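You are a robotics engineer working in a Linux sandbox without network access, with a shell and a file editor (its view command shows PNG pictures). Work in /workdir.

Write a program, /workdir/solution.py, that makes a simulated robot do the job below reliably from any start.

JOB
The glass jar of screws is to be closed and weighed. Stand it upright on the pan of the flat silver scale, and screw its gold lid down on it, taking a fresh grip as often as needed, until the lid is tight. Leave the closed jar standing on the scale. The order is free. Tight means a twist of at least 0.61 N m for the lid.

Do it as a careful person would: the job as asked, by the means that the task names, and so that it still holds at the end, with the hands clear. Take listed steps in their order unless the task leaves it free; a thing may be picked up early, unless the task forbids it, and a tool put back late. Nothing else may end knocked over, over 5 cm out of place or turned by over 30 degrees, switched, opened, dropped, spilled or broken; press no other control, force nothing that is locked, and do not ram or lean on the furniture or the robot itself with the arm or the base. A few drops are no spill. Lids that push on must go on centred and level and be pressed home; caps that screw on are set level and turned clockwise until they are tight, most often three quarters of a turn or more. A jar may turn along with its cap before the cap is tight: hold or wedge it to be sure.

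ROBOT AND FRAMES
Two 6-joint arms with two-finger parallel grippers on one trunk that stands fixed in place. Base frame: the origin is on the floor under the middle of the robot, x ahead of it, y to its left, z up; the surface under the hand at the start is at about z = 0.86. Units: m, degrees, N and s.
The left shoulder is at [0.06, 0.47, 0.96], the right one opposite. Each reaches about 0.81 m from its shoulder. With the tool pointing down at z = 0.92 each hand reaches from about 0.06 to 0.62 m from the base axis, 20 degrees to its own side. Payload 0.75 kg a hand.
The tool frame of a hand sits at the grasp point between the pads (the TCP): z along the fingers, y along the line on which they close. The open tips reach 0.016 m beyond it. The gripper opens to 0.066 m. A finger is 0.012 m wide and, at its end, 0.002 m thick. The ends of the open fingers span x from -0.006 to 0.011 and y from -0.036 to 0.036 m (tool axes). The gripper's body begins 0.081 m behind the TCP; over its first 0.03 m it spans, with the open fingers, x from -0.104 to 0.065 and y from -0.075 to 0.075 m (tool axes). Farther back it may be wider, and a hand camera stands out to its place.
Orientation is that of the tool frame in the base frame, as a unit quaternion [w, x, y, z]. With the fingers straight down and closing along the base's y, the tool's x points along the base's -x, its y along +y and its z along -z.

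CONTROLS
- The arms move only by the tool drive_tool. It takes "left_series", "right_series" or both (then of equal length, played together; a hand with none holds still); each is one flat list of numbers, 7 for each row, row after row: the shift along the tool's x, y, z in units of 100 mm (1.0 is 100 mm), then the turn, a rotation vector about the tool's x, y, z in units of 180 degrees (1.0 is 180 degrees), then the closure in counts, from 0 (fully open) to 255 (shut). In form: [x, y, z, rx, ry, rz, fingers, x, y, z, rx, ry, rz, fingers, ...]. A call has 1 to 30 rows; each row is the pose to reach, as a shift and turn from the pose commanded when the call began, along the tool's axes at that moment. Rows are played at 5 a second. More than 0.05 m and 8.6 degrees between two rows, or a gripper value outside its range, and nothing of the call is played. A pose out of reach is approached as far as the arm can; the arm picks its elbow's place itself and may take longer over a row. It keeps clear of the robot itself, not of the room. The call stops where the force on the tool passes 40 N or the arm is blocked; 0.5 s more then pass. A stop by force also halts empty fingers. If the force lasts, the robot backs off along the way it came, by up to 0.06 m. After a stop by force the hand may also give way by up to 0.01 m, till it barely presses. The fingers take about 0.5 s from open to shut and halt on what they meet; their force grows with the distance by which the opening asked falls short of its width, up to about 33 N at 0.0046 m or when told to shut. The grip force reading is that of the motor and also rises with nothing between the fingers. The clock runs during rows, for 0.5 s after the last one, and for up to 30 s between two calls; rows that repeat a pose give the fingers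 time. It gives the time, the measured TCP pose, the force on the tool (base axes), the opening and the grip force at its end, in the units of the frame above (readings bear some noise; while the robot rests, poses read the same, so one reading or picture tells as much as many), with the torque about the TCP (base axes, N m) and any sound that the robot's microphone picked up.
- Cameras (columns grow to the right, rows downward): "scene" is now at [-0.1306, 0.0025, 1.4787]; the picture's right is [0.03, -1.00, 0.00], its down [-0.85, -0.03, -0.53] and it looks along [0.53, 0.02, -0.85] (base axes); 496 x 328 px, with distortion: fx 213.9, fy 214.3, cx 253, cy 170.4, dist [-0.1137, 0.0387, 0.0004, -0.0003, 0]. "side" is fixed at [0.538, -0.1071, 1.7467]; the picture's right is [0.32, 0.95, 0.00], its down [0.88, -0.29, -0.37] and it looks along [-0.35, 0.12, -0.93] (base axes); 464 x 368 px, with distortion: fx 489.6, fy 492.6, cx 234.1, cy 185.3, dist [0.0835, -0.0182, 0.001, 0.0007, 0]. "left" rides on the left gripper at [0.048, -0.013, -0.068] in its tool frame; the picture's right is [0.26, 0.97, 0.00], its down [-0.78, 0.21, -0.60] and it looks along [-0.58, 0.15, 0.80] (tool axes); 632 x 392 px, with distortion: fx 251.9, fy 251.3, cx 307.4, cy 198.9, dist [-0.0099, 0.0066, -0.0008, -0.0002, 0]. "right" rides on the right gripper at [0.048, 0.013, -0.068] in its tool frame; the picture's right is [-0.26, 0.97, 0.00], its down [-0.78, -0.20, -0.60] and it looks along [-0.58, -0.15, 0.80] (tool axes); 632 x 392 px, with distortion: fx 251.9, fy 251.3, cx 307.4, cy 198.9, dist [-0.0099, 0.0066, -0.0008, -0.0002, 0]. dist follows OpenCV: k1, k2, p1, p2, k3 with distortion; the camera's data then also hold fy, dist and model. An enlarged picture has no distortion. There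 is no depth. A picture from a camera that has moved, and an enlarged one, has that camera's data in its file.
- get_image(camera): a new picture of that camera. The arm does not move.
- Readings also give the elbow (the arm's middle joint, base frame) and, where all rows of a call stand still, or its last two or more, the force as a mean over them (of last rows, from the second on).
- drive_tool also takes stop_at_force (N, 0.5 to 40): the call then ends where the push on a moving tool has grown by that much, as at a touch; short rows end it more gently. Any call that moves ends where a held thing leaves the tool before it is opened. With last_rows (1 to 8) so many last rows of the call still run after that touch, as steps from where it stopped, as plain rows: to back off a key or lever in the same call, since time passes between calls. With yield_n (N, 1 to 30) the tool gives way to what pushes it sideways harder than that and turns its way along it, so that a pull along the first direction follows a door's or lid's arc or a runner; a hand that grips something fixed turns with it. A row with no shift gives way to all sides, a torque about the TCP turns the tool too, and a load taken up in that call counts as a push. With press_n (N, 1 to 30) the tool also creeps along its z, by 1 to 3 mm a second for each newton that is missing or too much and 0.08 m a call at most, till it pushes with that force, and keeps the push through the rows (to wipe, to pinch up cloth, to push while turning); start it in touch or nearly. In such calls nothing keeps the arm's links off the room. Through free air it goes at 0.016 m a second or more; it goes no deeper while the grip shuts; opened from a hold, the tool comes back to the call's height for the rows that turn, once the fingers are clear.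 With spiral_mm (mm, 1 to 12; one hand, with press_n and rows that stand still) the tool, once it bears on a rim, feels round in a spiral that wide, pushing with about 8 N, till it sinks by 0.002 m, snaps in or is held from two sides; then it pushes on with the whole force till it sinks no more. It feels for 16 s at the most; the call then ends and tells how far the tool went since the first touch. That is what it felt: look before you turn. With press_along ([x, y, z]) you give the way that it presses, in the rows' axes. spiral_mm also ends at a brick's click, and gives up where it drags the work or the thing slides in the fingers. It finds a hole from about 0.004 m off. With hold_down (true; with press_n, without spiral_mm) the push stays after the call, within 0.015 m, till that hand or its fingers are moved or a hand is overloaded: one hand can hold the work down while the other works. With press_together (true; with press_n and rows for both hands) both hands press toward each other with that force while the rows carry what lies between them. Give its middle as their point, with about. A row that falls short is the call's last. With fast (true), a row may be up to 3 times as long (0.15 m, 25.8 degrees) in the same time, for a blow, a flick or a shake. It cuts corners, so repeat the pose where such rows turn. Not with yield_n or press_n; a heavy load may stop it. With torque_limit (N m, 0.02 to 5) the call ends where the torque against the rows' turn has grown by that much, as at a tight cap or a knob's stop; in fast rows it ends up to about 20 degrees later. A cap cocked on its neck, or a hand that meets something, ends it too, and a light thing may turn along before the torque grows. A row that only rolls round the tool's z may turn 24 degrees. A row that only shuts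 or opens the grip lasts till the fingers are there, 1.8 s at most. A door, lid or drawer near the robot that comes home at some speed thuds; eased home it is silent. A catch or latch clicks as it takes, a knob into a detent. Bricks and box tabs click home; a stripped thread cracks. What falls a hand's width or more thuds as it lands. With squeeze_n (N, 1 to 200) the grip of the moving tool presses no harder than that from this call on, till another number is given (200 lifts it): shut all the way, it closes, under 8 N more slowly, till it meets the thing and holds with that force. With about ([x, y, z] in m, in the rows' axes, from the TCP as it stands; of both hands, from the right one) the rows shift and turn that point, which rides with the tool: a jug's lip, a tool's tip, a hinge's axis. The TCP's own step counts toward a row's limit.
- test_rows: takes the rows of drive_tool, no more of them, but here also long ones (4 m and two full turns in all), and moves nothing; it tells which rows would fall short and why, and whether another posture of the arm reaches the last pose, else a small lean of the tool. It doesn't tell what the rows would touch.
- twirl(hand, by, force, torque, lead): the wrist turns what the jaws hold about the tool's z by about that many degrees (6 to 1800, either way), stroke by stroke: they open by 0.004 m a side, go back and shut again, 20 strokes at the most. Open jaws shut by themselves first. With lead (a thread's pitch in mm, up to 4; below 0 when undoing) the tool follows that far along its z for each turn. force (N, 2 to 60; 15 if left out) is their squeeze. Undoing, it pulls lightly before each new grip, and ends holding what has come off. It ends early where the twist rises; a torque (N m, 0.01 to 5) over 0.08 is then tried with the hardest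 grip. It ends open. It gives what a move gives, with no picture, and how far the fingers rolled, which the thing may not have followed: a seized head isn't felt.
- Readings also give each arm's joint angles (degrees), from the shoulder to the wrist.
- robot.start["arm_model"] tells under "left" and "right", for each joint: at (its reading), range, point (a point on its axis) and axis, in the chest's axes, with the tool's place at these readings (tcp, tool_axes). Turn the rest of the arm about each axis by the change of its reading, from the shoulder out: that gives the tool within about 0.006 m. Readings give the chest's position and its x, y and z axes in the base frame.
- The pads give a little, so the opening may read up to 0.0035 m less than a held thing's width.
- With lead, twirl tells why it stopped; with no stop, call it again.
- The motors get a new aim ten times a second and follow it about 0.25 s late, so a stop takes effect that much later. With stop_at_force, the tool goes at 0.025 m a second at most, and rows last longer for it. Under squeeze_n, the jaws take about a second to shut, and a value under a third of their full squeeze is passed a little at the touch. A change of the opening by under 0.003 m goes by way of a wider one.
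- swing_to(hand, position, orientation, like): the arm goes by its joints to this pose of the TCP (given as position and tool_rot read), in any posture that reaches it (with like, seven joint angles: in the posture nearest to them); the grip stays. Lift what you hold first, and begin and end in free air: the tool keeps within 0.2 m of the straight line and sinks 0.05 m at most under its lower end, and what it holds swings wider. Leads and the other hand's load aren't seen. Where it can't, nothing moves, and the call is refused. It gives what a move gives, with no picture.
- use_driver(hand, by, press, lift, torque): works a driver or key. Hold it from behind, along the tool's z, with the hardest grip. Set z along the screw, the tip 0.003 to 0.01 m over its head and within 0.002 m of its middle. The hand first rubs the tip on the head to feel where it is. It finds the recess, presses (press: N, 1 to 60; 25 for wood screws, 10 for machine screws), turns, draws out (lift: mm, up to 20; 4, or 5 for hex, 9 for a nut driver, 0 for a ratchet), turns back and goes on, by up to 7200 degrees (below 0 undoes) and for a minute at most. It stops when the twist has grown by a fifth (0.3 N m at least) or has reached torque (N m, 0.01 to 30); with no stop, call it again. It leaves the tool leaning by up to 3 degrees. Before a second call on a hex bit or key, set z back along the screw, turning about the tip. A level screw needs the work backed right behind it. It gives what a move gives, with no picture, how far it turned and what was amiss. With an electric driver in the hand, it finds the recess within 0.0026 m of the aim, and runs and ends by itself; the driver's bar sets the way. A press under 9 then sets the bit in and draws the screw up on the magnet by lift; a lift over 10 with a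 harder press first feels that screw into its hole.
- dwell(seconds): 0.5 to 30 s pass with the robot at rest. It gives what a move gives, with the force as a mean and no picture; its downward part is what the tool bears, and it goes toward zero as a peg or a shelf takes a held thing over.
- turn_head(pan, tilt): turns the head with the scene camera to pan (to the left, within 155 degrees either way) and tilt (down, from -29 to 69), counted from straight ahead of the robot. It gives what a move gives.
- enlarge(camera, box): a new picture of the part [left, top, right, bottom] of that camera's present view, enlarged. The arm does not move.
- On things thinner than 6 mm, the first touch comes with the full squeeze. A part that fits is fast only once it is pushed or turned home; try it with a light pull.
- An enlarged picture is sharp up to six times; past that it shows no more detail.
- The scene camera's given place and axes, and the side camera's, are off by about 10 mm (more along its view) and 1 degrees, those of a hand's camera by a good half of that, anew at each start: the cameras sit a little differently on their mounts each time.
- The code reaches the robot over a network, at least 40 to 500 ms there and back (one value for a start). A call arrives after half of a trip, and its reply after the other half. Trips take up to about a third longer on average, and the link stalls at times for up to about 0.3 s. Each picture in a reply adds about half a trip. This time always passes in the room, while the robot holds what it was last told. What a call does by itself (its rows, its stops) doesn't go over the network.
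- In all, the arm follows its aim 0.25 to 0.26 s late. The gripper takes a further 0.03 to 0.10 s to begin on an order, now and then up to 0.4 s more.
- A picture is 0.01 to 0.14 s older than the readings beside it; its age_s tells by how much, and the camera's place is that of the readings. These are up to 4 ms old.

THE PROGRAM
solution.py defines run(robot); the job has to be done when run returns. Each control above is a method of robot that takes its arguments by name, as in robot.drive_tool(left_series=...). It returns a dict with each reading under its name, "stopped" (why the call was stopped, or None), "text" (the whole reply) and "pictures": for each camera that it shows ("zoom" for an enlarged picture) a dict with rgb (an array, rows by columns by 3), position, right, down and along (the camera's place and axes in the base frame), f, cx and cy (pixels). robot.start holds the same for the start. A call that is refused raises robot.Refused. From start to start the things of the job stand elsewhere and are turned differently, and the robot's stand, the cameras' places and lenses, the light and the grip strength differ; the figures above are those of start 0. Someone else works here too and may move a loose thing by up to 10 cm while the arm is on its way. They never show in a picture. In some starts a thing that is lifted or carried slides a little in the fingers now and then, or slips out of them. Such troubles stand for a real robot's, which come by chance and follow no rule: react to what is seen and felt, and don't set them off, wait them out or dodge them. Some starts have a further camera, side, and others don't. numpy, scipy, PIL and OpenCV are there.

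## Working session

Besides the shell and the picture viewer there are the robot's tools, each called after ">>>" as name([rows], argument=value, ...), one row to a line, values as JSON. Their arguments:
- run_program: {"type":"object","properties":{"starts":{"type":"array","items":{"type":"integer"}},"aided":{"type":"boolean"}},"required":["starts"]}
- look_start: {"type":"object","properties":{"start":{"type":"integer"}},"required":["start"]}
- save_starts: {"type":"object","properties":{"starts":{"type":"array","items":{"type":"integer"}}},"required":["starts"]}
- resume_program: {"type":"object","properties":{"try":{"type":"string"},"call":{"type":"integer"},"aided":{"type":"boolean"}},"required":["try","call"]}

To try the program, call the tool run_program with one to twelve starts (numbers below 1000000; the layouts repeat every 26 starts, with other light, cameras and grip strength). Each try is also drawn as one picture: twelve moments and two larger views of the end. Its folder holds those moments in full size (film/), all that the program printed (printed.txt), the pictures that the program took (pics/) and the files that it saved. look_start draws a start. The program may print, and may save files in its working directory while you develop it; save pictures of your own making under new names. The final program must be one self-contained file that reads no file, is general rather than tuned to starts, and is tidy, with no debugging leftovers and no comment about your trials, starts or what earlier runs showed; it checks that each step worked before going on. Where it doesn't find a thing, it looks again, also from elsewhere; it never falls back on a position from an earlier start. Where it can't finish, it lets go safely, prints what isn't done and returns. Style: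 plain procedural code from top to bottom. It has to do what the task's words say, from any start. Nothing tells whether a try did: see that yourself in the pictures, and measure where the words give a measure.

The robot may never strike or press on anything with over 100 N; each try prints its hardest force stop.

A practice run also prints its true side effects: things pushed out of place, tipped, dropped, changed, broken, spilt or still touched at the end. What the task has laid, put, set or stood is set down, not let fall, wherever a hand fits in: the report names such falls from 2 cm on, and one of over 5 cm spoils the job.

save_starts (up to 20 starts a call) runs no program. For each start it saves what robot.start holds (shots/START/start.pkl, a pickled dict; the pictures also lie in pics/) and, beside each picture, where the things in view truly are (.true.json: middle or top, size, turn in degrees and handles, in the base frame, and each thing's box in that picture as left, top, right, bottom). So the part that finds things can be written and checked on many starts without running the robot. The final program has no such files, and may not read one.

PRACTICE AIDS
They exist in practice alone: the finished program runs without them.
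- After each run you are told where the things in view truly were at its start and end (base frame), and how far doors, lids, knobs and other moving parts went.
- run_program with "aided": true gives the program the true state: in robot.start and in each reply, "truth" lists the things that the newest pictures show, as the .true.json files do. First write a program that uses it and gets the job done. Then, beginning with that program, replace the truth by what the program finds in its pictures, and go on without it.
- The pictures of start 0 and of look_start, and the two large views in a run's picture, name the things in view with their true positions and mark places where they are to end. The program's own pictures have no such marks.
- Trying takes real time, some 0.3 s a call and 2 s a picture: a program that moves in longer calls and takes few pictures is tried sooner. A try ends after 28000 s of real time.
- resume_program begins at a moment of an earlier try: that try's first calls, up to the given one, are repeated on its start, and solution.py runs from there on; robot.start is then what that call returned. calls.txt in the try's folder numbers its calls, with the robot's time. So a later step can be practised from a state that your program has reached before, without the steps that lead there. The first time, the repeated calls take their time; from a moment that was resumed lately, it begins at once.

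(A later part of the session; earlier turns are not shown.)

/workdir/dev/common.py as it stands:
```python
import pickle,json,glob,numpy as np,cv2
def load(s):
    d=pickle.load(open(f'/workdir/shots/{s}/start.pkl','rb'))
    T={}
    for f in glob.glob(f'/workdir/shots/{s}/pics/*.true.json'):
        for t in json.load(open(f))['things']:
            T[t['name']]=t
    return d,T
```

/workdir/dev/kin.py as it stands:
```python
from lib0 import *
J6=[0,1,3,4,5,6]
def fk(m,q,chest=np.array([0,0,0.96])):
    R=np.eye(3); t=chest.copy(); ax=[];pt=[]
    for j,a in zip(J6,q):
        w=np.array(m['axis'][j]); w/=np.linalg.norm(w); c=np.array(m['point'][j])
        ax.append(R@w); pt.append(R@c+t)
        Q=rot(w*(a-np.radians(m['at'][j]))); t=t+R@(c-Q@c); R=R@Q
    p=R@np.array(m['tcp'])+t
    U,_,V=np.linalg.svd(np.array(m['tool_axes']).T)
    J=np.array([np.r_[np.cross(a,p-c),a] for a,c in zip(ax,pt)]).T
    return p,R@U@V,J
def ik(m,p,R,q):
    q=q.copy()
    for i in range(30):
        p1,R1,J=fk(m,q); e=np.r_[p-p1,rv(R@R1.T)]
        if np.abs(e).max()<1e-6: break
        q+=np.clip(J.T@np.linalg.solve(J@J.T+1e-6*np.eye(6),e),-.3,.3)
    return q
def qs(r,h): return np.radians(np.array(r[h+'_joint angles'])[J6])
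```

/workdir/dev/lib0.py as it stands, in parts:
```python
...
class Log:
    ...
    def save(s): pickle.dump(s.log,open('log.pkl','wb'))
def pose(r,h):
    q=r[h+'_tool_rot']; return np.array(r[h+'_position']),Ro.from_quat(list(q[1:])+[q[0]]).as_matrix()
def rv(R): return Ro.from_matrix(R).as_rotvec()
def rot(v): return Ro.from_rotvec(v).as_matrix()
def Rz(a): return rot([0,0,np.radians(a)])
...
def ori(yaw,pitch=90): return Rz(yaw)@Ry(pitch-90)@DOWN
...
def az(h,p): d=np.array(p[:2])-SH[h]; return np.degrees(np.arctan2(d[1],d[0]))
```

View /workdir/dev/a.png

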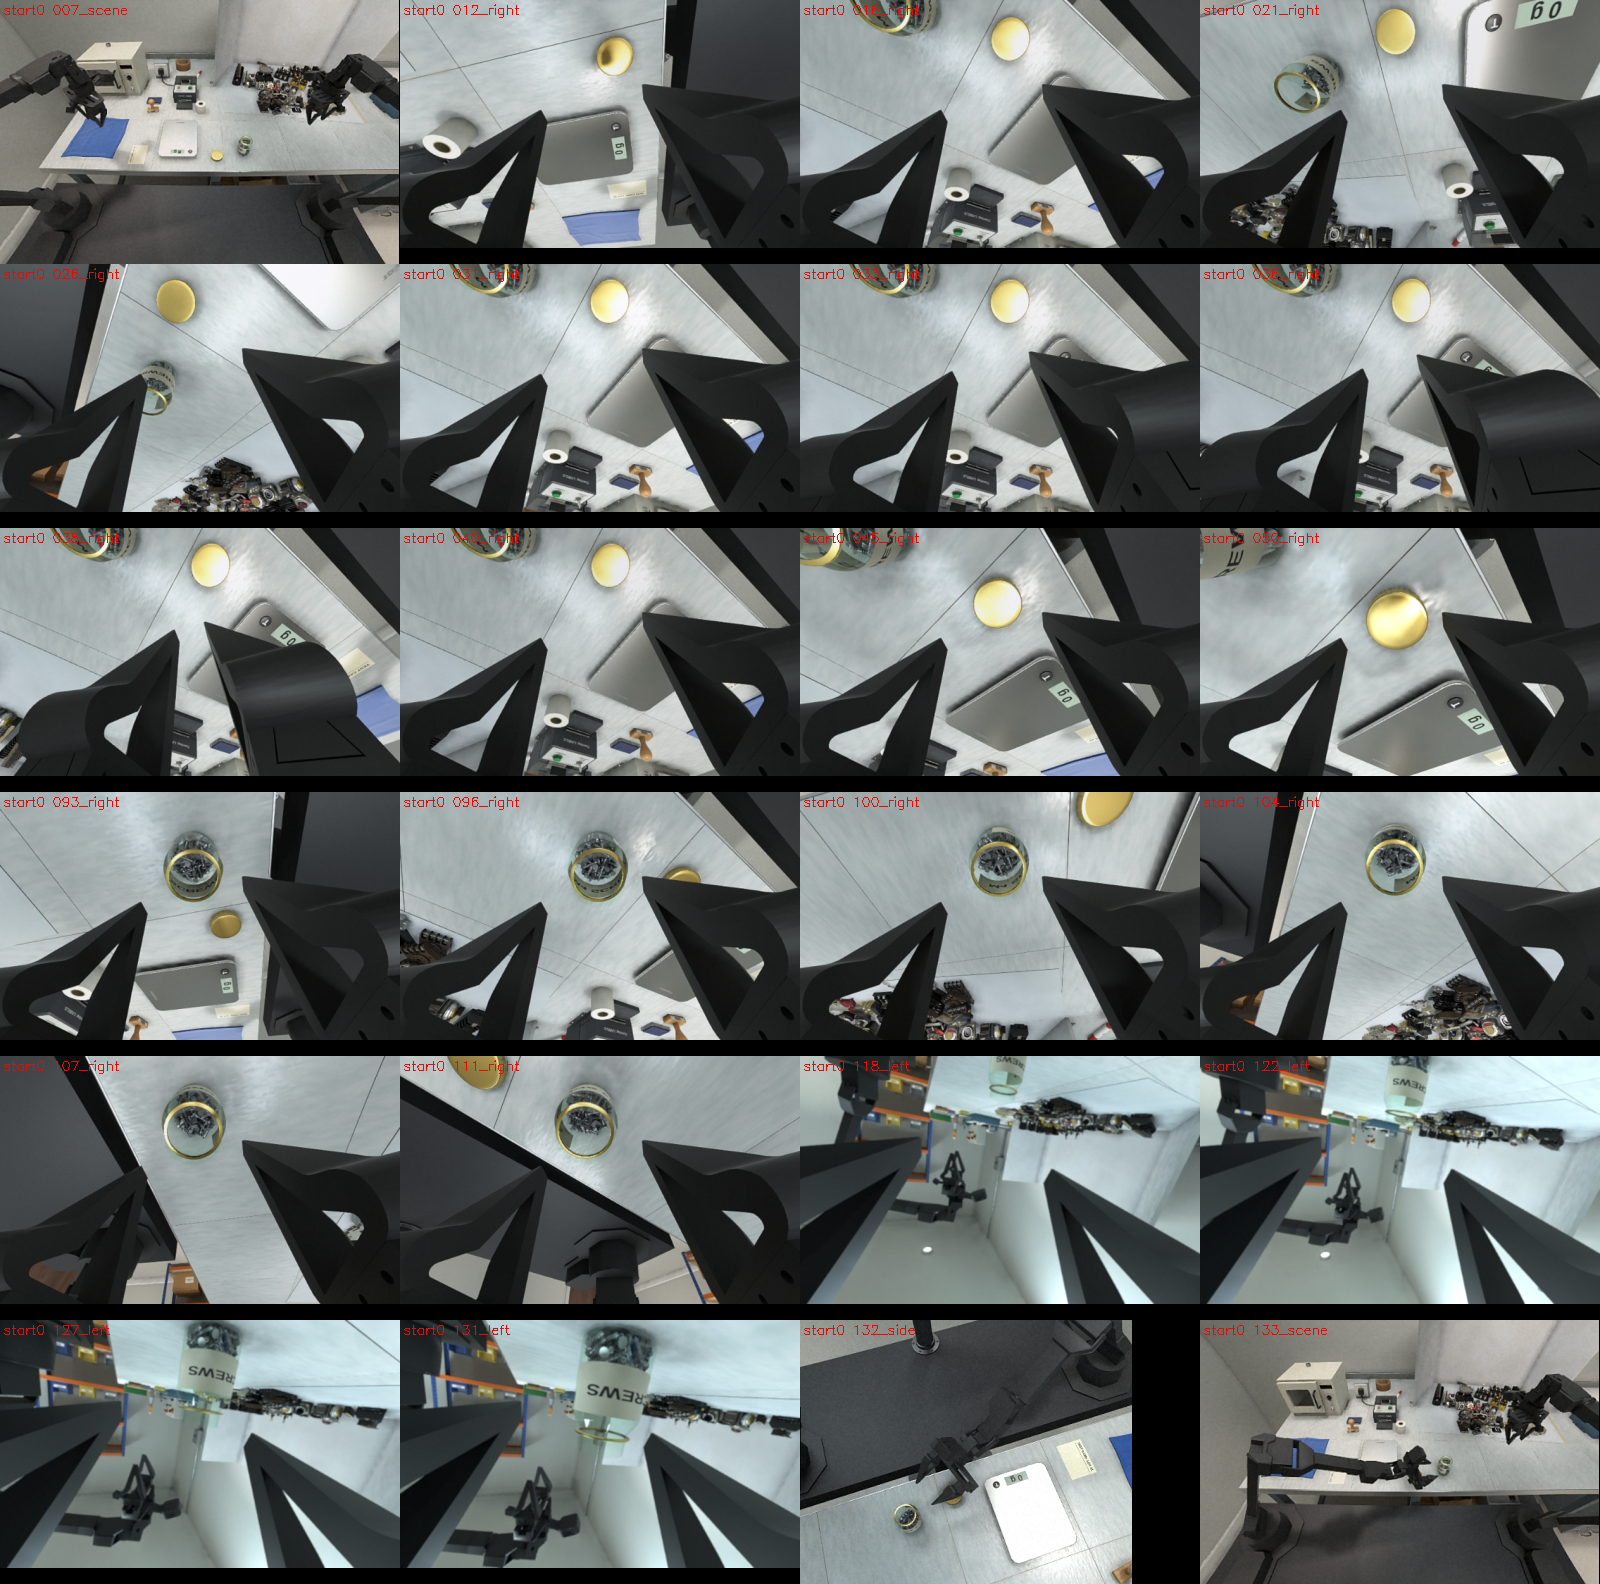

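```bash
cd /workdir; rm dev/a.png; python3 -c "
import cv2,numpy as np,glob
a=cv2.imread('runs/004_start0/pics/131_left.png')[0:230,230:460]
b=cv2.imread(sorted(glob.glob('runs/004_start2/pics/*_left.png'))[-1])[0:230,230:460]
c=cv2.imread('runs/004_start0/pics/100_right.png')[35:185,240:390]
d=cv2.imread('runs/004_start0/pics/050_right.png')[80:210,250:380]
cv2.imwrite('dev/a.png',np.vstack([np.hstack([cv2.resize(x,(480,480),interpolation=cv2.INTER_CUBIC) for x in r]) for r in [(a,b),(c,d)]]))
"
```

```text
(no output)
```

View /workdir/dev/a.png

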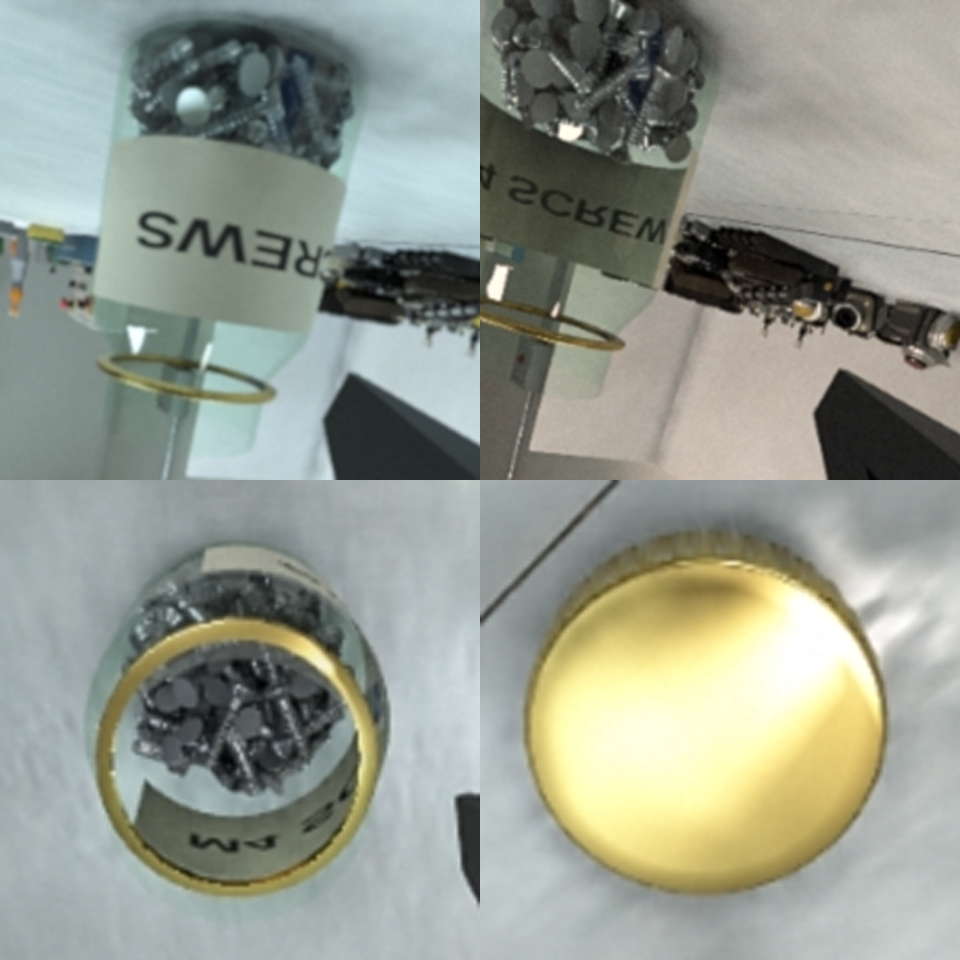

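```bash
cd /workdir; cat > dev/lib1.py <<'E'
from kin import *
OUT=[]
def say(*a):
    with open('out.txt','a') as f: print(*a,file=f)
PLAY=np.radians([0.17,1.15,0.5,0.25,0.4,0.25])
SL={'left':np.zeros(6),'right':np.zeros(6)}
def move(R,h,p,Rt,step=0.03,hold=1,quiet=False,**k):
    m=R.start['arm_model'][h]
    p0,R0=pose(R.now,h); q0=ik(m,p0,R0,qs(R.now,h))
    p=np.array(p,float); w=rv(R0.T@Rt)
    n=int(np.clip(np.ceil(max(np.linalg.norm(p-p0)/step,np.degrees(np.linalg.norm(w))/5)),2,30-hold))
    pc,Rc,_=fk(m,q0+SL[h]); q=q0; s=SL[h].copy(); out=[]
    for i in range(1,n+1):
        qn=ik(m,p0+(p-p0)*i/n,R0@rot(w*i/n),q)
        s=np.clip(s+np.clip((qn-q)*12,-PLAY,PLAY),-PLAY,PLAY); q=qn
        p1,R1,_=fk(m,q+s)
        out.append(np.r_[Rc.T@(p1-pc)*10,rv(Rc.T@R1)/np.pi,R.grip[h]])
    out+=[out[-1]]*hold
    r=R.drive_tool(**{h+'_series':np.ravel(out).tolist()},**k)
    p1,R1=pose(r,h); q1=ik(m,p1,R1,qs(r,h))
    SL[h]=s if r['stopped'] else np.where(np.abs(q1-q0)>np.radians(0.2),s,np.clip(s+q-q1,-PLAY,PLAY))
    if not quiet: say(len(R.log)-1,h,'err',((p1-p)*1000).round(1),np.degrees(rv(R1@Rt.T)).round(1),'dq',np.degrees(q-q0).round(1),'eq',np.degrees(q1-q).round(2),'F',r[h+'_force'],r['stopped'] or '')
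    return r
def settle(R,h,p,Rt,tol=0.001,it=4,**k):
    for i in range(it):
        r=move(R,h,p,Rt,**k)
        if r['stopped'] or np.linalg.norm(pose(r,h)[0]-p)<tol: break
    return r
def grip(R,h,c,**k):
    R.grip[h]=c
    r=R.drive_tool(**{h+'_series':[0,0,0,0,0,0,c]},**k)
    say(len(R.log)-1,h,'grip',c,r[h+'_gripper_width'],r[h+'_grasp_force'],r['stopped'],pose(r,h)[0])
    return r
def tr(R):
    say('     ',*[(n,R.T[n]['centre'],R.T[n]['yaw'],R.T[n]['tilt'],R.T[n]['foot_top_z'],{k:v for k,v in R.T[n].items() if k not in('name','size','box','centre','yaw','tilt','foot_top_z')}) for n in ['screw jar','lid'] if n in R.T])
E
cat > solution.py <<'E'
import sys; sys.path.insert(0,'/workdir/dev')
from lib1 import *
def run(robot):
    R=Log(robot)
    try: main(R)
    finally: R.save()
def main(R):
    settle(R,'left',[0.28,0.3,1.1],ori(-30))
    settle(R,'right',[0.30,-0.4,1.1],ori(0))
    R.turn_head(pan=0,tilt=40)
    J=np.array([0.33,-0.13,0.96]); a=az('left',J); u=Rz(a)[:,0]
    move(R,'left',J+[0,0,.08]-u*0.12,ori(a,30))
    for pit,h in [(20,0.052),(15,0.056),(10,0.062)]:
        settle(R,'left',J+[0,0,h]-u*0.003,ori(a,pit))
        if pit==10: R.enlarge(camera='scene',box=[200,110,330,210])
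        for yaw in range(-130,200,10):
            p0,R0=pose(R.now,'right'); 
            rw=[]
            for p,y in [(J+u*0.12+[0,0,0.13],yaw/2),(J+u*0.12+[0,0,0.098],yaw),(J+[0,0,0.098],yaw)]:
                rw+=list(R0.T@(p-p0)*10)+list(rv(R0.T@ori(y))/np.pi)+[58]
            r=R.test_rows(right_series=rw)
            say(pit,h,'rel yaw',round((yaw-a)),r['text'][:170])
E
```

```text
(no output)
```

>>> run_program(starts=[6], aided=true)

```text
start 6: the program ran to its end; ended at 50 s after 121 calls; force stops 0; side effects: none; picture: runs/005_start6/film.png
truly, at the start (base frame, m): screw jar middle [0.513, -0.107, 0.906], turned 163.0 degrees; kitchen scale pan top [0.518, 0.1, 0.878], turned -90.0 degrees; kitchen scale tare button middle [0.414, 0.045, 0.879], slid to -0.0 (shut 0.0, open 0.002); lid middle [0.4, -0.07, 0.867], turned -90.0 degrees; kitchen scale middle [0.5, 0.1, 0.869], turned -90.0 degrees; test card middle [0.41, 0.275, 0.86], turned 0.0 degrees
truly, at the end (base frame, m): screw jar middle [0.513, -0.107, 0.906], turned 163.0 degrees; kitchen scale pan top [0.518, 0.1, 0.878], turned -90.0 degrees; lid middle [0.4, -0.07, 0.867], turned -90.0 degrees; kitchen scale tare button middle [0.414, 0.045, 0.879], slid to -0.0 (shut 0.0, open 0.002); kitchen scale middle [0.5, 0.1, 0.869], turned -90.0 degrees; label roll middle [0.7, 0.0, 0.886], turned -90.0 degrees; test card middle [0.41, 0.275, 0.86], turned 0.0 degrees
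truly, parts that move: kitchen scale tare button slides from 0 (shut) to 2 (open) mm: -0 at the start, -0 to -0 on the way, -0 at the end
```

```bash
cd /workdir; grep -v 'rel yaw' runs/005_start6/out.txt | cut -c1-190; grep 'rel yaw' runs/005_start6/out.txt | sed 's/right hand would fall short//; s/no clear post.*//' | cut -c1-120 | awk 'NR%2==0'; ls runs/005_start6/pics/*zoom.png
```

```text
1 left err [-0.1  1.5  0.7] [-1.1 -0.1 -0. ] dq [-22.4 -31.   38.1   0.   -7.9 -52.4] eq [-0.83 -0.63  0.46  0.83 -0.53 -0.75] F [8.0, -6.6, 7.6] 
2 left err [ 1.9 -0.5 -2.8] [ 1.   0.7 -0. ] dq [ 0.8  0.6 -0.5 -0.8  0.5  0.8] eq [ 0.12  1.03 -0.42 -0.39  0.55  0.05] F [-7.6, 8.5, -9.7] 
3 left err [-2.2  0.5  3.2] [-0.8 -0.6 -0. ] dq [-0.1 -1.   0.4  0.4 -0.5 -0.1] eq [ 0.04 -0.93  0.25  0.22 -0.28  0.05] F [9.0, -8.0, 8.6] 
4 left err [ 1.2  0.3 -3.3] [0.8 0.5 0.1] dq [-0.   0.9 -0.3 -0.2  0.3 -0. ] eq [ 0.06  0.66  0.02 -0.37  0.22  0.12] F [-7.3, 5.3, -7.3] 
5 right err [ 4.1 -0.3 -5.6] [-1.4  0.1 -0.3] dq [ 65.7 -23.1  23.1   0.1  -2.   65.7] eq [ 0.68  0.92  0.3  -1.29 -0.72  0.89] F [-9.2, -4.1, -6.8] 
6 right err [-5.8  0.6  4.1] [ 0.5 -0.2  0.5] dq [-0.7 -0.9 -0.3  1.3  0.7 -0.9] eq [ 0.21 -1.12  0.14  0.38  0.63 -0.2 ] F [2.2, 1.5, -7.0] 
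7 right err [ 3.3 -0.2 -3.3] [-0.1  0.5 -0.2] dq [-0.2  1.1 -0.1 -0.4 -0.6  0.2] eq [-0.27  0.81 -0.05  0.02 -0.29 -0.03] F [-8.8, -1.5, -5.5] 
8 right err [-3.3 -1.5  2.8] [-0.2 -0.3 -0.2] dq [ 0.3 -0.8  0.1 -0.   0.3  0. ] eq [ 0.14 -0.77  0.1  -0.32  0.4   0.32] F [8.8, 0.4, 0.4] 
10 left err [-1.4 -3.3 -2.9] [ 0.4 -0.2  0.1] dq [ 28.1  19.5   8.7   0.3 -89.2  -7.7] eq [ 0.53  0.67 -0.45 -5.04  0.08  4.99] F [-3.5, 12.1, -1.3] 
11 left err [ 1.1  1.9 -2.5] [ 0.5 -0.1 -0.3] dq [ -0.5  21.5 -20.7   5.2 -11.1  -5.1] eq [-0.27 -0.04  0.31 -7.11  0.12  6.6 ] F [-6.6, 15.5, 1.0] 
12 left err [-0.9 -1.4  2. ] [-0.2 -0.1 -0.2] dq [ 0.3  0.  -0.3  7.1 -0.1 -6.6] eq [ 0.11  0.03 -0.27 -0.54 -0.04  0.5 ] F [-6.5, 16.8, -0.3] 
13 left err [ 0.5  0.6 -1.9] [0.  0.3 0.4] dq [-0.1 -0.   0.3  0.5  0.  -0.5] eq [ 0.03  0.09  0.14  5.08 -0.1  -4.69] F [1.9, -2.7, 4.0] 
14 left err [ 0.6  1.  -2.1] [0.6 0.1 0.3] dq [-0.  -0.1 -0.1 -5.1  0.1  4.7] eq [ 0.04  0.03  0.02  8.53  0.46 -8.54] F [-2.9, 4.9, -6.2] 
48 left err [0.6 0.1 2.1] [-0.3 -0.1 -0. ] dq [-0.   0.1  2.5 -8.6 -8.   8.6] eq [-0.09 -0.1  -0.05 -0.56 -0.16  0.55] F [3.5, -10.3, 2.6] 
49 left err [-1.1 -0.2 -1.3] [ 0.   0.1 -0.2] dq [ 0.1  0.1  0.1  0.6  0.2 -0.5] eq [ 0.02  0.06  0.13 -1.21 -0.14  1.22] F [1.0, 0.5, 4.0] 
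50 left err [ 0.7  0.4 -1.4] [ 0.3 -0.   0.2] dq [-0.  -0.1 -0.1  1.2  0.1 -1.2] eq [ 0.    0.08 -0.02  1.31  0.19 -1.35] F [-4.2, 11.9, -3.4] 
51 left err [ 0.8 -0.5  1.4] [-0.2 -0.2  0.2] dq [-0.  -0.1  0.  -1.3 -0.2  1.4] eq [ 0.04  0.07 -0.18  1.42 -0.22 -1.45] F [2.1, -5.9, -3.2] 
85 left err [-1.5  0.3 -1.9] [-0.3  0.2 -0.6] dq [-0.   0.2  2.  -1.4 -6.9  1.5] eq [-0.11  0.07  0.44 -2.26 -0.73  2.31] F [0.6, -3.5, 6.3] 
86 left err [ 1.  -0.3 -0.3] [0.6 0.1 0.2] dq [ 0.1 -0.1 -0.4  2.3  0.7 -2.3] eq [ 0.01  0.04 -0.41  0.91  0.89 -0.99] F [-2.5, 10.9, -1.7] 
87 left err [-0.2 -0.2  0.7] [-0.5 -0.1 -0.1] dq [-0.  -0.   0.4 -0.9 -0.9  1. ] eq [-0.01  0.07  0.12 -0.29 -0.71  0.4 ] F [6.4, -12.3, -0.8] 
20 0.052 rel yaw -54 every row is in reach
20 0.052 rel yaw -34 every row is in reach
20 0.052 rel yaw -14 every row is in reach
20 0.052 rel yaw 6 every row is in reach
20 0.052 rel yaw 26 every row is in reach
20 0.052 rel yaw 46 every row is in reach
20 0.052 rel yaw 66 every row is in reach
20 0.052 rel yaw 86 every row is in reach
20 0.052 rel yaw 106 every row is in reach
20 0.052 rel yaw 126 every row is in reach
20 0.052 rel yaw 146 every row is in reach
20 0.052 rel yaw 166 every row is in reach
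20 0.052 rel yaw 186 every row is in reach
20 0.052 rel yaw 206 every row is in reach
20 0.052 rel yaw 226 every row is in reach
20 0.052 rel yaw 246 : row 2, 3 (row 2: joint 6 at its end (1 is at the shoulder); short by 0.005 m and 41.0 degrees; an
15 0.056 rel yaw -64 : row 3 (row 3: joint 6 at its end (1 is at the shoulder); short by 0.048 m and 0.0 degrees; 
15 0.056 rel yaw -44 every row is in reach
15 0.056 rel yaw -24 every row is in reach
15 0.056 rel yaw -4 every row is in reach
15 0.056 rel yaw 16 every row is in reach
15 0.056 rel yaw 36 every row is in reach
15 0.056 rel yaw 56 every row is in reach
15 0.056 rel yaw 76 every row is in reach
15 0.056 rel yaw 96 every row is in reach
15 0.056 rel yaw 116 every row is in reach
15 0.056 rel yaw 136 every row is in reach
15 0.056 rel yaw 156 every row is in reach
15 0.056 rel yaw 176 every row is in reach
15 0.056 rel yaw 196 every row is in reach
15 0.056 rel yaw 216 every row is in reach
15 0.056 rel yaw 236 every row is in reach
15 0.056 rel yaw 256 : row 2, 3 (row 2: joint 6 at its end (1 is at the shoulder); short by 0.004 m and 31.0 degrees; an
10 0.062 rel yaw -54 every row is in reach
10 0.062 rel yaw -34 every row is in reach
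10 0.062 rel yaw -14 every row is in reach
10 0.062 rel yaw 6 every row is in reach
10 0.062 rel yaw 26 every row is in reach
10 0.062 rel yaw 46 every row is in reach
10 0.062 rel yaw 66 every row is in reach
10 0.062 rel yaw 86 every row is in reach
10 0.062 rel yaw 106 every row is in reach
10 0.062 rel yaw 126 every row is in reach
10 0.062 rel yaw 146 every row is in reach
10 0.062 rel yaw 166 every row is in reach
10 0.062 rel yaw 186 every row is in reach
10 0.062 rel yaw 206 every row is in reach
10 0.062 rel yaw 226 every row is in reach
10 0.062 rel yaw 246 : row 2, 3 (row 2: joint 6 at its end (1 is at the shoulder); short by 0.005 m and 41.0 degrees; an
runs/005_start6/pics/095_zoom.png
```

```bash
cd /workdir; cat > solution.py <<'E'
import sys; sys.path.insert(0,'/workdir/dev')
from lib1 import *
def run(robot):
    R=Log(robot)
    try: main(R)
    finally: R.save()
def zoom(R,cam,P,rad):
    c=R.get_image(camera=cam)['pictures'][cam]
    d=np.array(P)-c['position']; z=d@c['along']; u=c['cx']+c['f']*d@c['right']/z; v=c['cy']+c['f']*d@c['down']/z; s=c['f']*rad/z
    return R.enlarge(camera=cam,box=[int(u-s*1.5),int(v-s),int(u+s*1.5),int(v+s)])
def main(R):
    PLAY[:]*=0.6
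    settle(R,'left',[0.28,0.4,1.1],ori(-30),it=1)
    R.turn_head(pan=-25,tilt=35)
    P=np.array([0.28,-0.1,1.25])
    c=R.get_image(camera='scene')['pictures']['scene']
    d=P-[0,0.08,0]-c['position']; d/=np.linalg.norm(d)
    z=np.cross([0,0,1],d); z/=np.linalg.norm(z)
    move(R,'right',[0.3,-0.3,1.15],ori(40,60))
    for k in range(2):
        y=-d; x=np.cross(y,z); Rt=np.c_[x,y,z]@Rz(90*k)
        settle(R,'right',P,Rt,it=2)
        grip(R,'right',58)
        zoom(R,'scene',P-z*0.07-Rt[:,0]*0.02,0.1)
        zoom(R,'scene',P-z*0.03+Rt[:,0]*0.02,0.055)
E
```

```text
(no output)
```

>>> run_program(starts=[6], aided=true)

```text
start 6: the program ran to its end; ended at 24 s after 18 calls; force stops 0; side effects: none; picture: runs/006_start6/film.png
truly, at the start (base frame, m): screw jar middle [0.513, -0.107, 0.906], turned 163.0 degrees; kitchen scale pan top [0.518, 0.1, 0.878], turned -90.0 degrees; kitchen scale tare button middle [0.414, 0.045, 0.879], slid to -0.0 (shut 0.0, open 0.002); lid middle [0.4, -0.07, 0.867], turned -90.0 degrees; kitchen scale middle [0.5, 0.1, 0.869], turned -90.0 degrees; test card middle [0.41, 0.275, 0.86], turned 0.0 degrees
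truly, at the end (base frame, m): screw jar middle [0.513, -0.107, 0.906], turned 163.0 degrees; kitchen scale pan top [0.518, 0.1, 0.878], turned -90.0 degrees; test card middle [0.41, 0.275, 0.86], turned 0.0 degrees; microfibre cloth middle [0.512, 0.498, 0.863], its own corners [[0.387, 0.626, 0.863], [0.382, 0.382, 0.864], [0.629, 0.376, 0.863], [0.633, 0.619, 0.864]], 100% lying open; lid middle [0.4, -0.07, 0.867], turned -90.0 degrees; kitchen scale tare button middle [0.414, 0.045, 0.879], slid to -0.0 (shut 0.0, open 0.002); kitchen scale middle [0.5, 0.1, 0.869], turned -90.0 degrees
truly, parts that move: kitchen scale tare button slides from 0 (shut) to 2 (open) mm: -0 at the start, -0 to -0 on the way, -0 at the end
```

```bash
cd /workdir/dev; rm -f a.png; cat ../runs/006_start6/out.txt | cut -c1-80; python3 -c "
from lib1 import *
L=pickle.load(open('../runs/006_start6/log.pkl','rb'))
ims=[]
for n,k,r in L:
    if 'clock' in r: now=r
    if n=='enlarge':
        c=r['pictures']['zoom']; p,R=pose(now,'right'); S=1.5
        im=cv2.resize((255*(c['rgb'][:,:,::-1]/255.)**0.55).astype(np.uint8),None,fx=S,fy=S,interpolation=cv2.INTER_CUBIC)
        def pr(x):
            d=p+R@np.array(x)-c['position']; z=d@c['along']; return (int(S*(c['cx']+c['f']*d@c['right']/z)),int(S*(c['cy']+c['f']*d@c['down']/z)))
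        ax=np.eye(3)[0 if len(ims)<2 else 1]
        for a in np.arange(-.12,.101,.02):
            for z in np.arange(-.2,.021,.02):
                cv2.circle(im,pr(ax*a+[0,0,z]),2,(0,0,255) if abs(a)<1e-6 or abs(z)<1e-6 else (0,255,255),-1)
        ims.append(im)
cv2.imwrite('a.png',np.vstack([np.hstack(ims[:2]),np.hstack(ims[2:])]))
"
```

```text
1 left err [ 0.4 -0.8  0.2] [-1.1  0.  -0.2] dq [-42.5 -39.7  45.6  -0.   -6.6 -
4 right err [ 0.7  0.5 -4.9] [-1.5  0.4  0.1] dq [ 82.4 -32.5  25.6   3.7 -25.  
5 right err [-0.3  2.1 -0.9] [-0.3 -0.4 -0.4] dq [ 15.8   6.1   9.   92.2 -53.3 
6 right err [-1.2  1.6 -1.2] [-0.1 -0.1  0.2] dq [-0.7 -0.2  0.1 -0.2  1.1  0.7]
7 right grip 58 0.0512 0.0 None [ 0.279  -0.0992  1.2495]
12 right err [ 0.8 -1.7  0.8] [ 0.2 -0.2  0.3] dq [-0.3 -0.  -0.1 -0.4  0.2 90.4
13 right err [ 0.4 -0.5 -1.1] [-0.3  0.1 -0.3] dq [ 0.6  0.1 -0.1 -0.4 -1.   0.5
14 right grip 58 0.0512 0.1 None [ 0.2804 -0.1005  1.249 ]
```

View /workdir/dev/a.png

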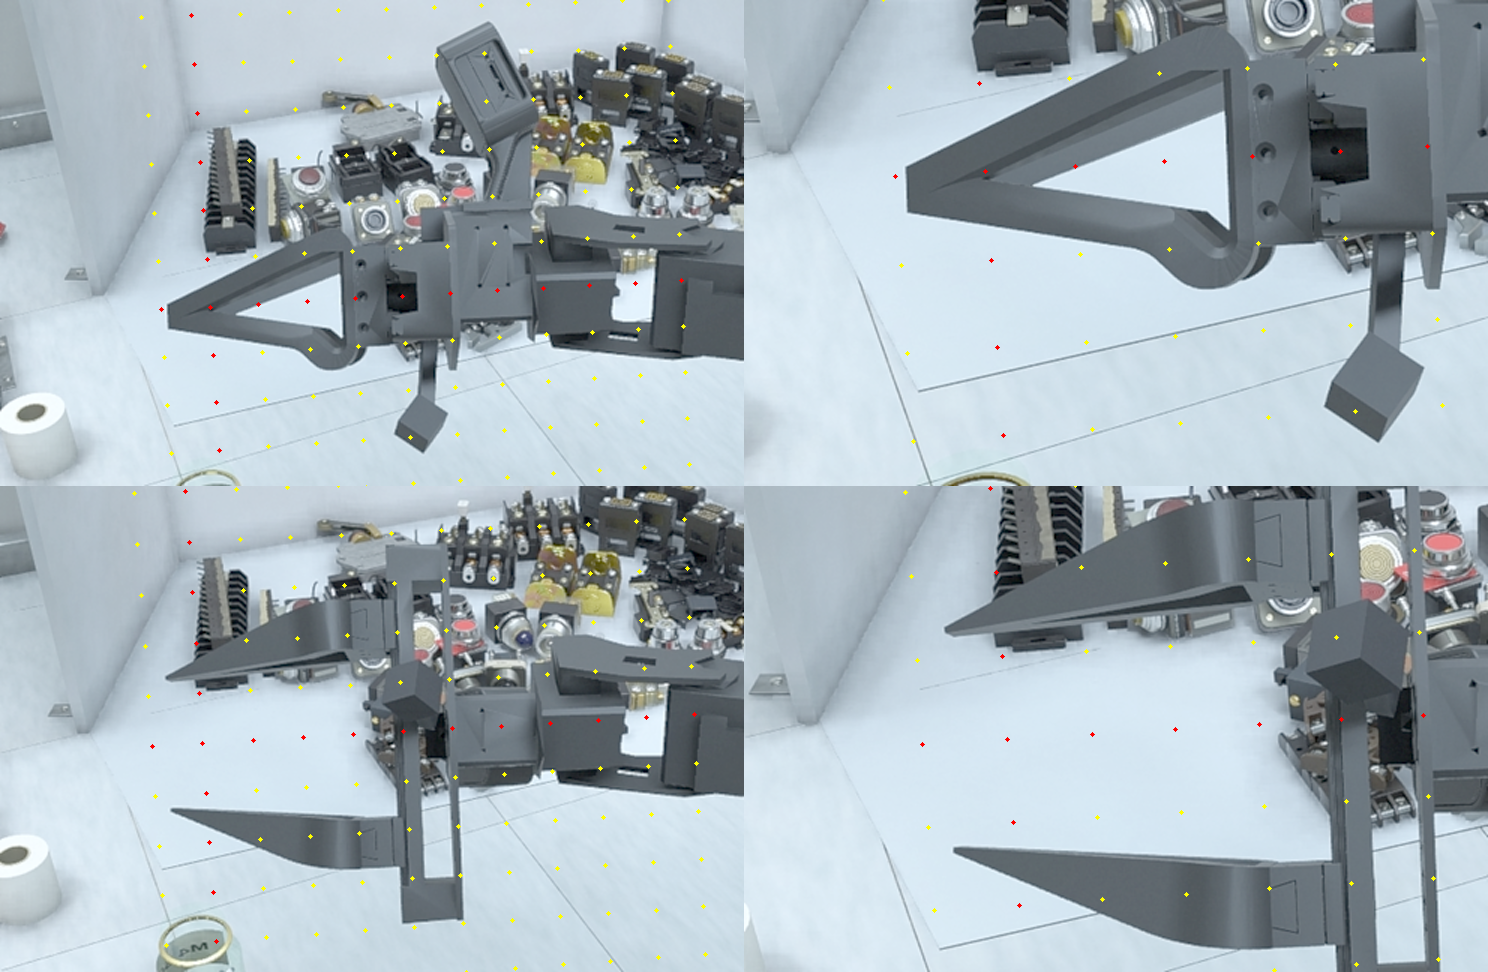

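```bash
cd /workdir/dev; rm -f a.png; cat > fing.py <<'E'
from lib1 import *
from common import load
from scipy.optimize import least_squares
from scipy.ndimage import map_coordinates
from scipy.sparse import lil_matrix
def nominal(h):
    Rs=[];ts=[]
    for run in ['004_start0','004_start2']:
        for n,k,r in pickle.load(open(f'../runs/{run}/log.pkl','rb')):
            if 'clock' in r: now=r
            if n=='get_image' and k['camera']==h:
                c=r['pictures'][h]; p,R=pose(now,h); Rs.append(R.T@np.c_[c['right'],c['down'],c['along']]); ts.append(R.T@(c['position']-p))
    return Ro.from_matrix(Rs).mean().as_matrix(),np.median(ts,0)
NOM={h:nominal(h) for h in ['left','right']}
print(NOM)
def proj(c,R,t,P):
    d=(P-t)@R; x=d[:,0]/d[:,2]; y=d[:,1]/d[:,2]; k1,k2,p1,p2,k3=c.get('dist',np.zeros(5)); r=x*x+y*y; g=1+r*(k1+r*(k2+r*k3))
    return np.c_[c['cx']+c['f']*(x*g+2*p1*x*y+p2*(r+2*x*x)),c['cy']+c.get('fy',c['f'])*(y*g+p1*(r+2*y*y)+2*p2*x*y)]
def segs(m,w):
    out=[]
    for s in(-1,1):
        y=w/2
        A=[m[0],s*(y+m[1]),m[2]];B=[m[3],s*(y+m[4]),-0.006]
        C=[0.007,s*(y+m[5]),m[6]];D=[-0.001,s*(y+m[5]),m[7]]
        E=[m[8],s*(y+m[5]),0.014];F=[m[9],s*(y+m[10]),-0.02]
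        out+=[(A,B,12),(D,C,8),(F,E,12)] if s>0 else [(B,A,12),(C,D,8),(E,F,12)]
    P=np.vstack([np.linspace(a,b,n) for a,b,n in out]); T=np.vstack([[np.subtract(b,a)]*n for a,b,n in out])
    return P,T
m=np.array([0.0085,0.003,0.014,0.012,0.011,0.0,0.016,0.016,-0.003,-0.017,0.0])
D=[]
for s in range(40):
    d,T=load(s)
    for h in ['left','right']: D.append([len(D),h,d['pictures'][h],d[h+'_gripper_width']])
nc=len(D)
for run in ['004_start0','004_start2']:
    L=pickle.load(open(f'../runs/{run}/log.pkl','rb'))
    for i in [26,28,30,32,34]: D.append([nc,'right',L[i][2]['pictures']['right'],L[i-1][2]['right_gripper_width']])
    nc+=1
X=np.zeros((nc,6))
def camx(h,x): return NOM[h][0]@rot(x[3:]),NOM[h][1]+x[:3]
def meas(c,h,x,w,m,rng):
    g=cv2.GaussianBlur(c['rgb'].astype(np.float32).mean(2),(0,0),0.7)
    P,T=segs(m,w); u=proj(c,*camx(h,x),P); t=proj(c,*camx(h,x),P+T*.01)-u; t/=np.linalg.norm(t,axis=1)[:,None]; n=np.c_[t[:,1],-t[:,0]]
    o=np.arange(-rng,rng+.1,.25); S=u[:,None]+o[None,:,None]*n[:,None]; pr=map_coordinates(g,[S[...,1],S[...,0]],order=1,mode='nearest')
    gr=pr[:,6:]-pr[:,:-6]; k=gr.argmax(1); i=np.arange(len(u)); ok=(gr[i,k]>15)&(pr[i,np.maximum(k-4,0)]<70)
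    return u+o[k+3][:,None]*n,n,ok
def coarse(c,h,w,m):
    g=np.clip(cv2.GaussianBlur(c['rgb'].astype(np.float32).mean(2),(0,0),1),35,75); g=cv2.GaussianBlur(g,(0,0),1.5)
    P,T=segs(m,w); u=proj(c,*NOM[h],P); t=proj(c,*NOM[h],P+T*.01)-u; t/=np.linalg.norm(t,axis=1)[:,None]; n=np.c_[t[:,1],-t[:,0]]
    G=np.stack(np.meshgrid(np.arange(-.012,.0121,.001),np.arange(-.012,.0121,.001),np.arange(-.02,.021,.002)),-1).reshape(-1,3)@NOM[h][0].T
    U=proj(c,*NOM[h],(P[None]-G[:,None]).reshape(-1,3)).reshape(len(G),-1,2)
    f=lambda S:map_coordinates(g,[S[...,1],S[...,0]],order=0,mode='nearest')
    return G[(f(U+3*n)-f(U-3*n)).sum(1).argmax()]
for i,h,c,w in D:
    if w>0.06: X[i,:3]=coarse(c,h,w,m)
PR=np.r_[[1/0.004]*3,[1/np.radians(0.5)]*3]*0.3
for rng in [7,4,3,2.5]:
    M=[meas(c,h,X[i],w,m,rng) for i,h,c,w in D]
    def res(v):
        mm=v[:11].copy(); mm[2]=0.014; XX=v[11:].reshape(-1,6); out=[]
        for (i,h,c,w),(e,n,ok) in zip(D,M): out.append(((proj(c,*camx(h,XX[i]),segs(mm,w)[0])-e)*n).sum(1)*ok)
        return np.r_[np.concatenate(out),(XX*PR).ravel()]
    sp=lil_matrix((64*len(D)+6*nc,11+6*nc))
    for k,(i,*_) in enumerate(D): sp[64*k:64*k+64,:11]=1; sp[64*k:64*k+64,11+6*i:17+6*i]=1
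    for k in range(6*nc): sp[64*len(D)+k,11+k]=1
    v=np.r_[m,X.ravel()]
    from scipy.optimize._numdiff import approx_derivative
    for it in range(5):
        r=res(v); J=approx_derivative(res,v,sparsity=sp,abs_step=1e-6).toarray(); W=1/(1+(r/(rng/5))**2); W[64*len(D):]=1
        v-=np.linalg.solve(J.T@(J*W[:,None])+1e-3*np.eye(len(v)),J.T@(W*r))
    m=v[:11]; X=v[11:].reshape(-1,6); r=res(v)[:64*len(D)].reshape(-1,64)
    print(rng,m*1000,np.abs(r).mean(),np.abs(r).mean(1).max(),min(ok.sum() for e,n,ok in M))
print('cam-frame t sd',np.std([NOM[D[i][1]][0].T@X[i,:3] for i in range(80)],0)*1000,np.abs([NOM[D[i][1]][0].T@X[i,:3] for i in range(80)]).max(0)*1000,'rot sd',np.degrees(X[:80,3:].std(0)),'mean',X[0:80:2].mean(0)*1000,X[1:80:2].mean(0)*1000)
print(X[[1,80,5,81]]*1000)
ims=[]
for k in [0,3,12,83]:
    i,h,c,w=D[k]; im=cv2.resize(c['rgb'][90:330,120:500,::-1],None,fx=1.6,fy=1.6)
    for u in proj(c,*camx(h,X[i]),segs(m,w)[0]): cv2.circle(im,tuple(((u-[120,90]+.5)*1.6).astype(int)),1,(0,0,255),-1)
    ims.append(im)
cv2.imwrite('a.png',np.vstack([np.hstack(ims[:2]),np.hstack(ims[2:])]))
E
time python3 fing.py
```

```text
{'left': (array([[ 0.2562, -0.7755, -0.5771],
       [ 0.9666,  0.2057,  0.1528],
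       [ 0.0002, -0.5969,  0.8023]]), array([ 0.0474, -0.0119, -0.0676])), 'right': (array([[-0.2559, -0.7757, -0.5769],
       [ 0.9667, -0.205 , -0.1532],
       [ 0.0006, -0.5969,  0.8023]]), array([ 0.0472,  0.0128, -0.0678]))}
7 [  6.7357   2.8225  14.      10.9667  10.984    0.0669  16.6161  16.5892  -3.7922 -17.9956   4.0994] 0.24983317900304594 0.8192767488486615 40
4 [  8.1299   2.5955  14.      12.2343  11.1076   0.0611  15.6779  15.7938  -2.4166 -14.6062   3.4342] 0.132891049112386 0.3691809559723692 50
3 [  7.9521   2.4324  14.      12.0919  10.8585   0.0417  15.3675  15.4219  -2.4608 -14.5829   3.377 ] 0.11142573073020844 0.21196983813726286 51
2.5 [  7.9844   2.5082  14.      12.1481  10.8769   0.0382  15.392   15.4606  -2.4206 -14.5896   3.4001] 0.10636549405630649 0.22476488846674048 51
cam-frame t sd [3.1868 3.0142 7.9413] [ 7.8311  7.5093 14.8342] rot sd [0.318  0.3567 0.3721] mean [ 0.1034 -0.6576 -2.1486  0.7134  3.3266 -0.8811] [-0.072   0.2006 -1.05   -1.3589  1.7226  2.6624]
[[ 3.3623  2.9374 -7.9712  2.4462 -5.6227  6.0556]
 [ 3.1271  2.9134 -8.1667  5.7106 -5.9791  5.8795]
 [-4.1337 -0.3151  4.7906 -1.93    8.2501 -2.3346]
 [-4.1276 -0.3736  4.882  -1.7193  9.1517 -1.138 ]]
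real	0m17.850s
user	0m25.529s
sys	0m1.001s
```

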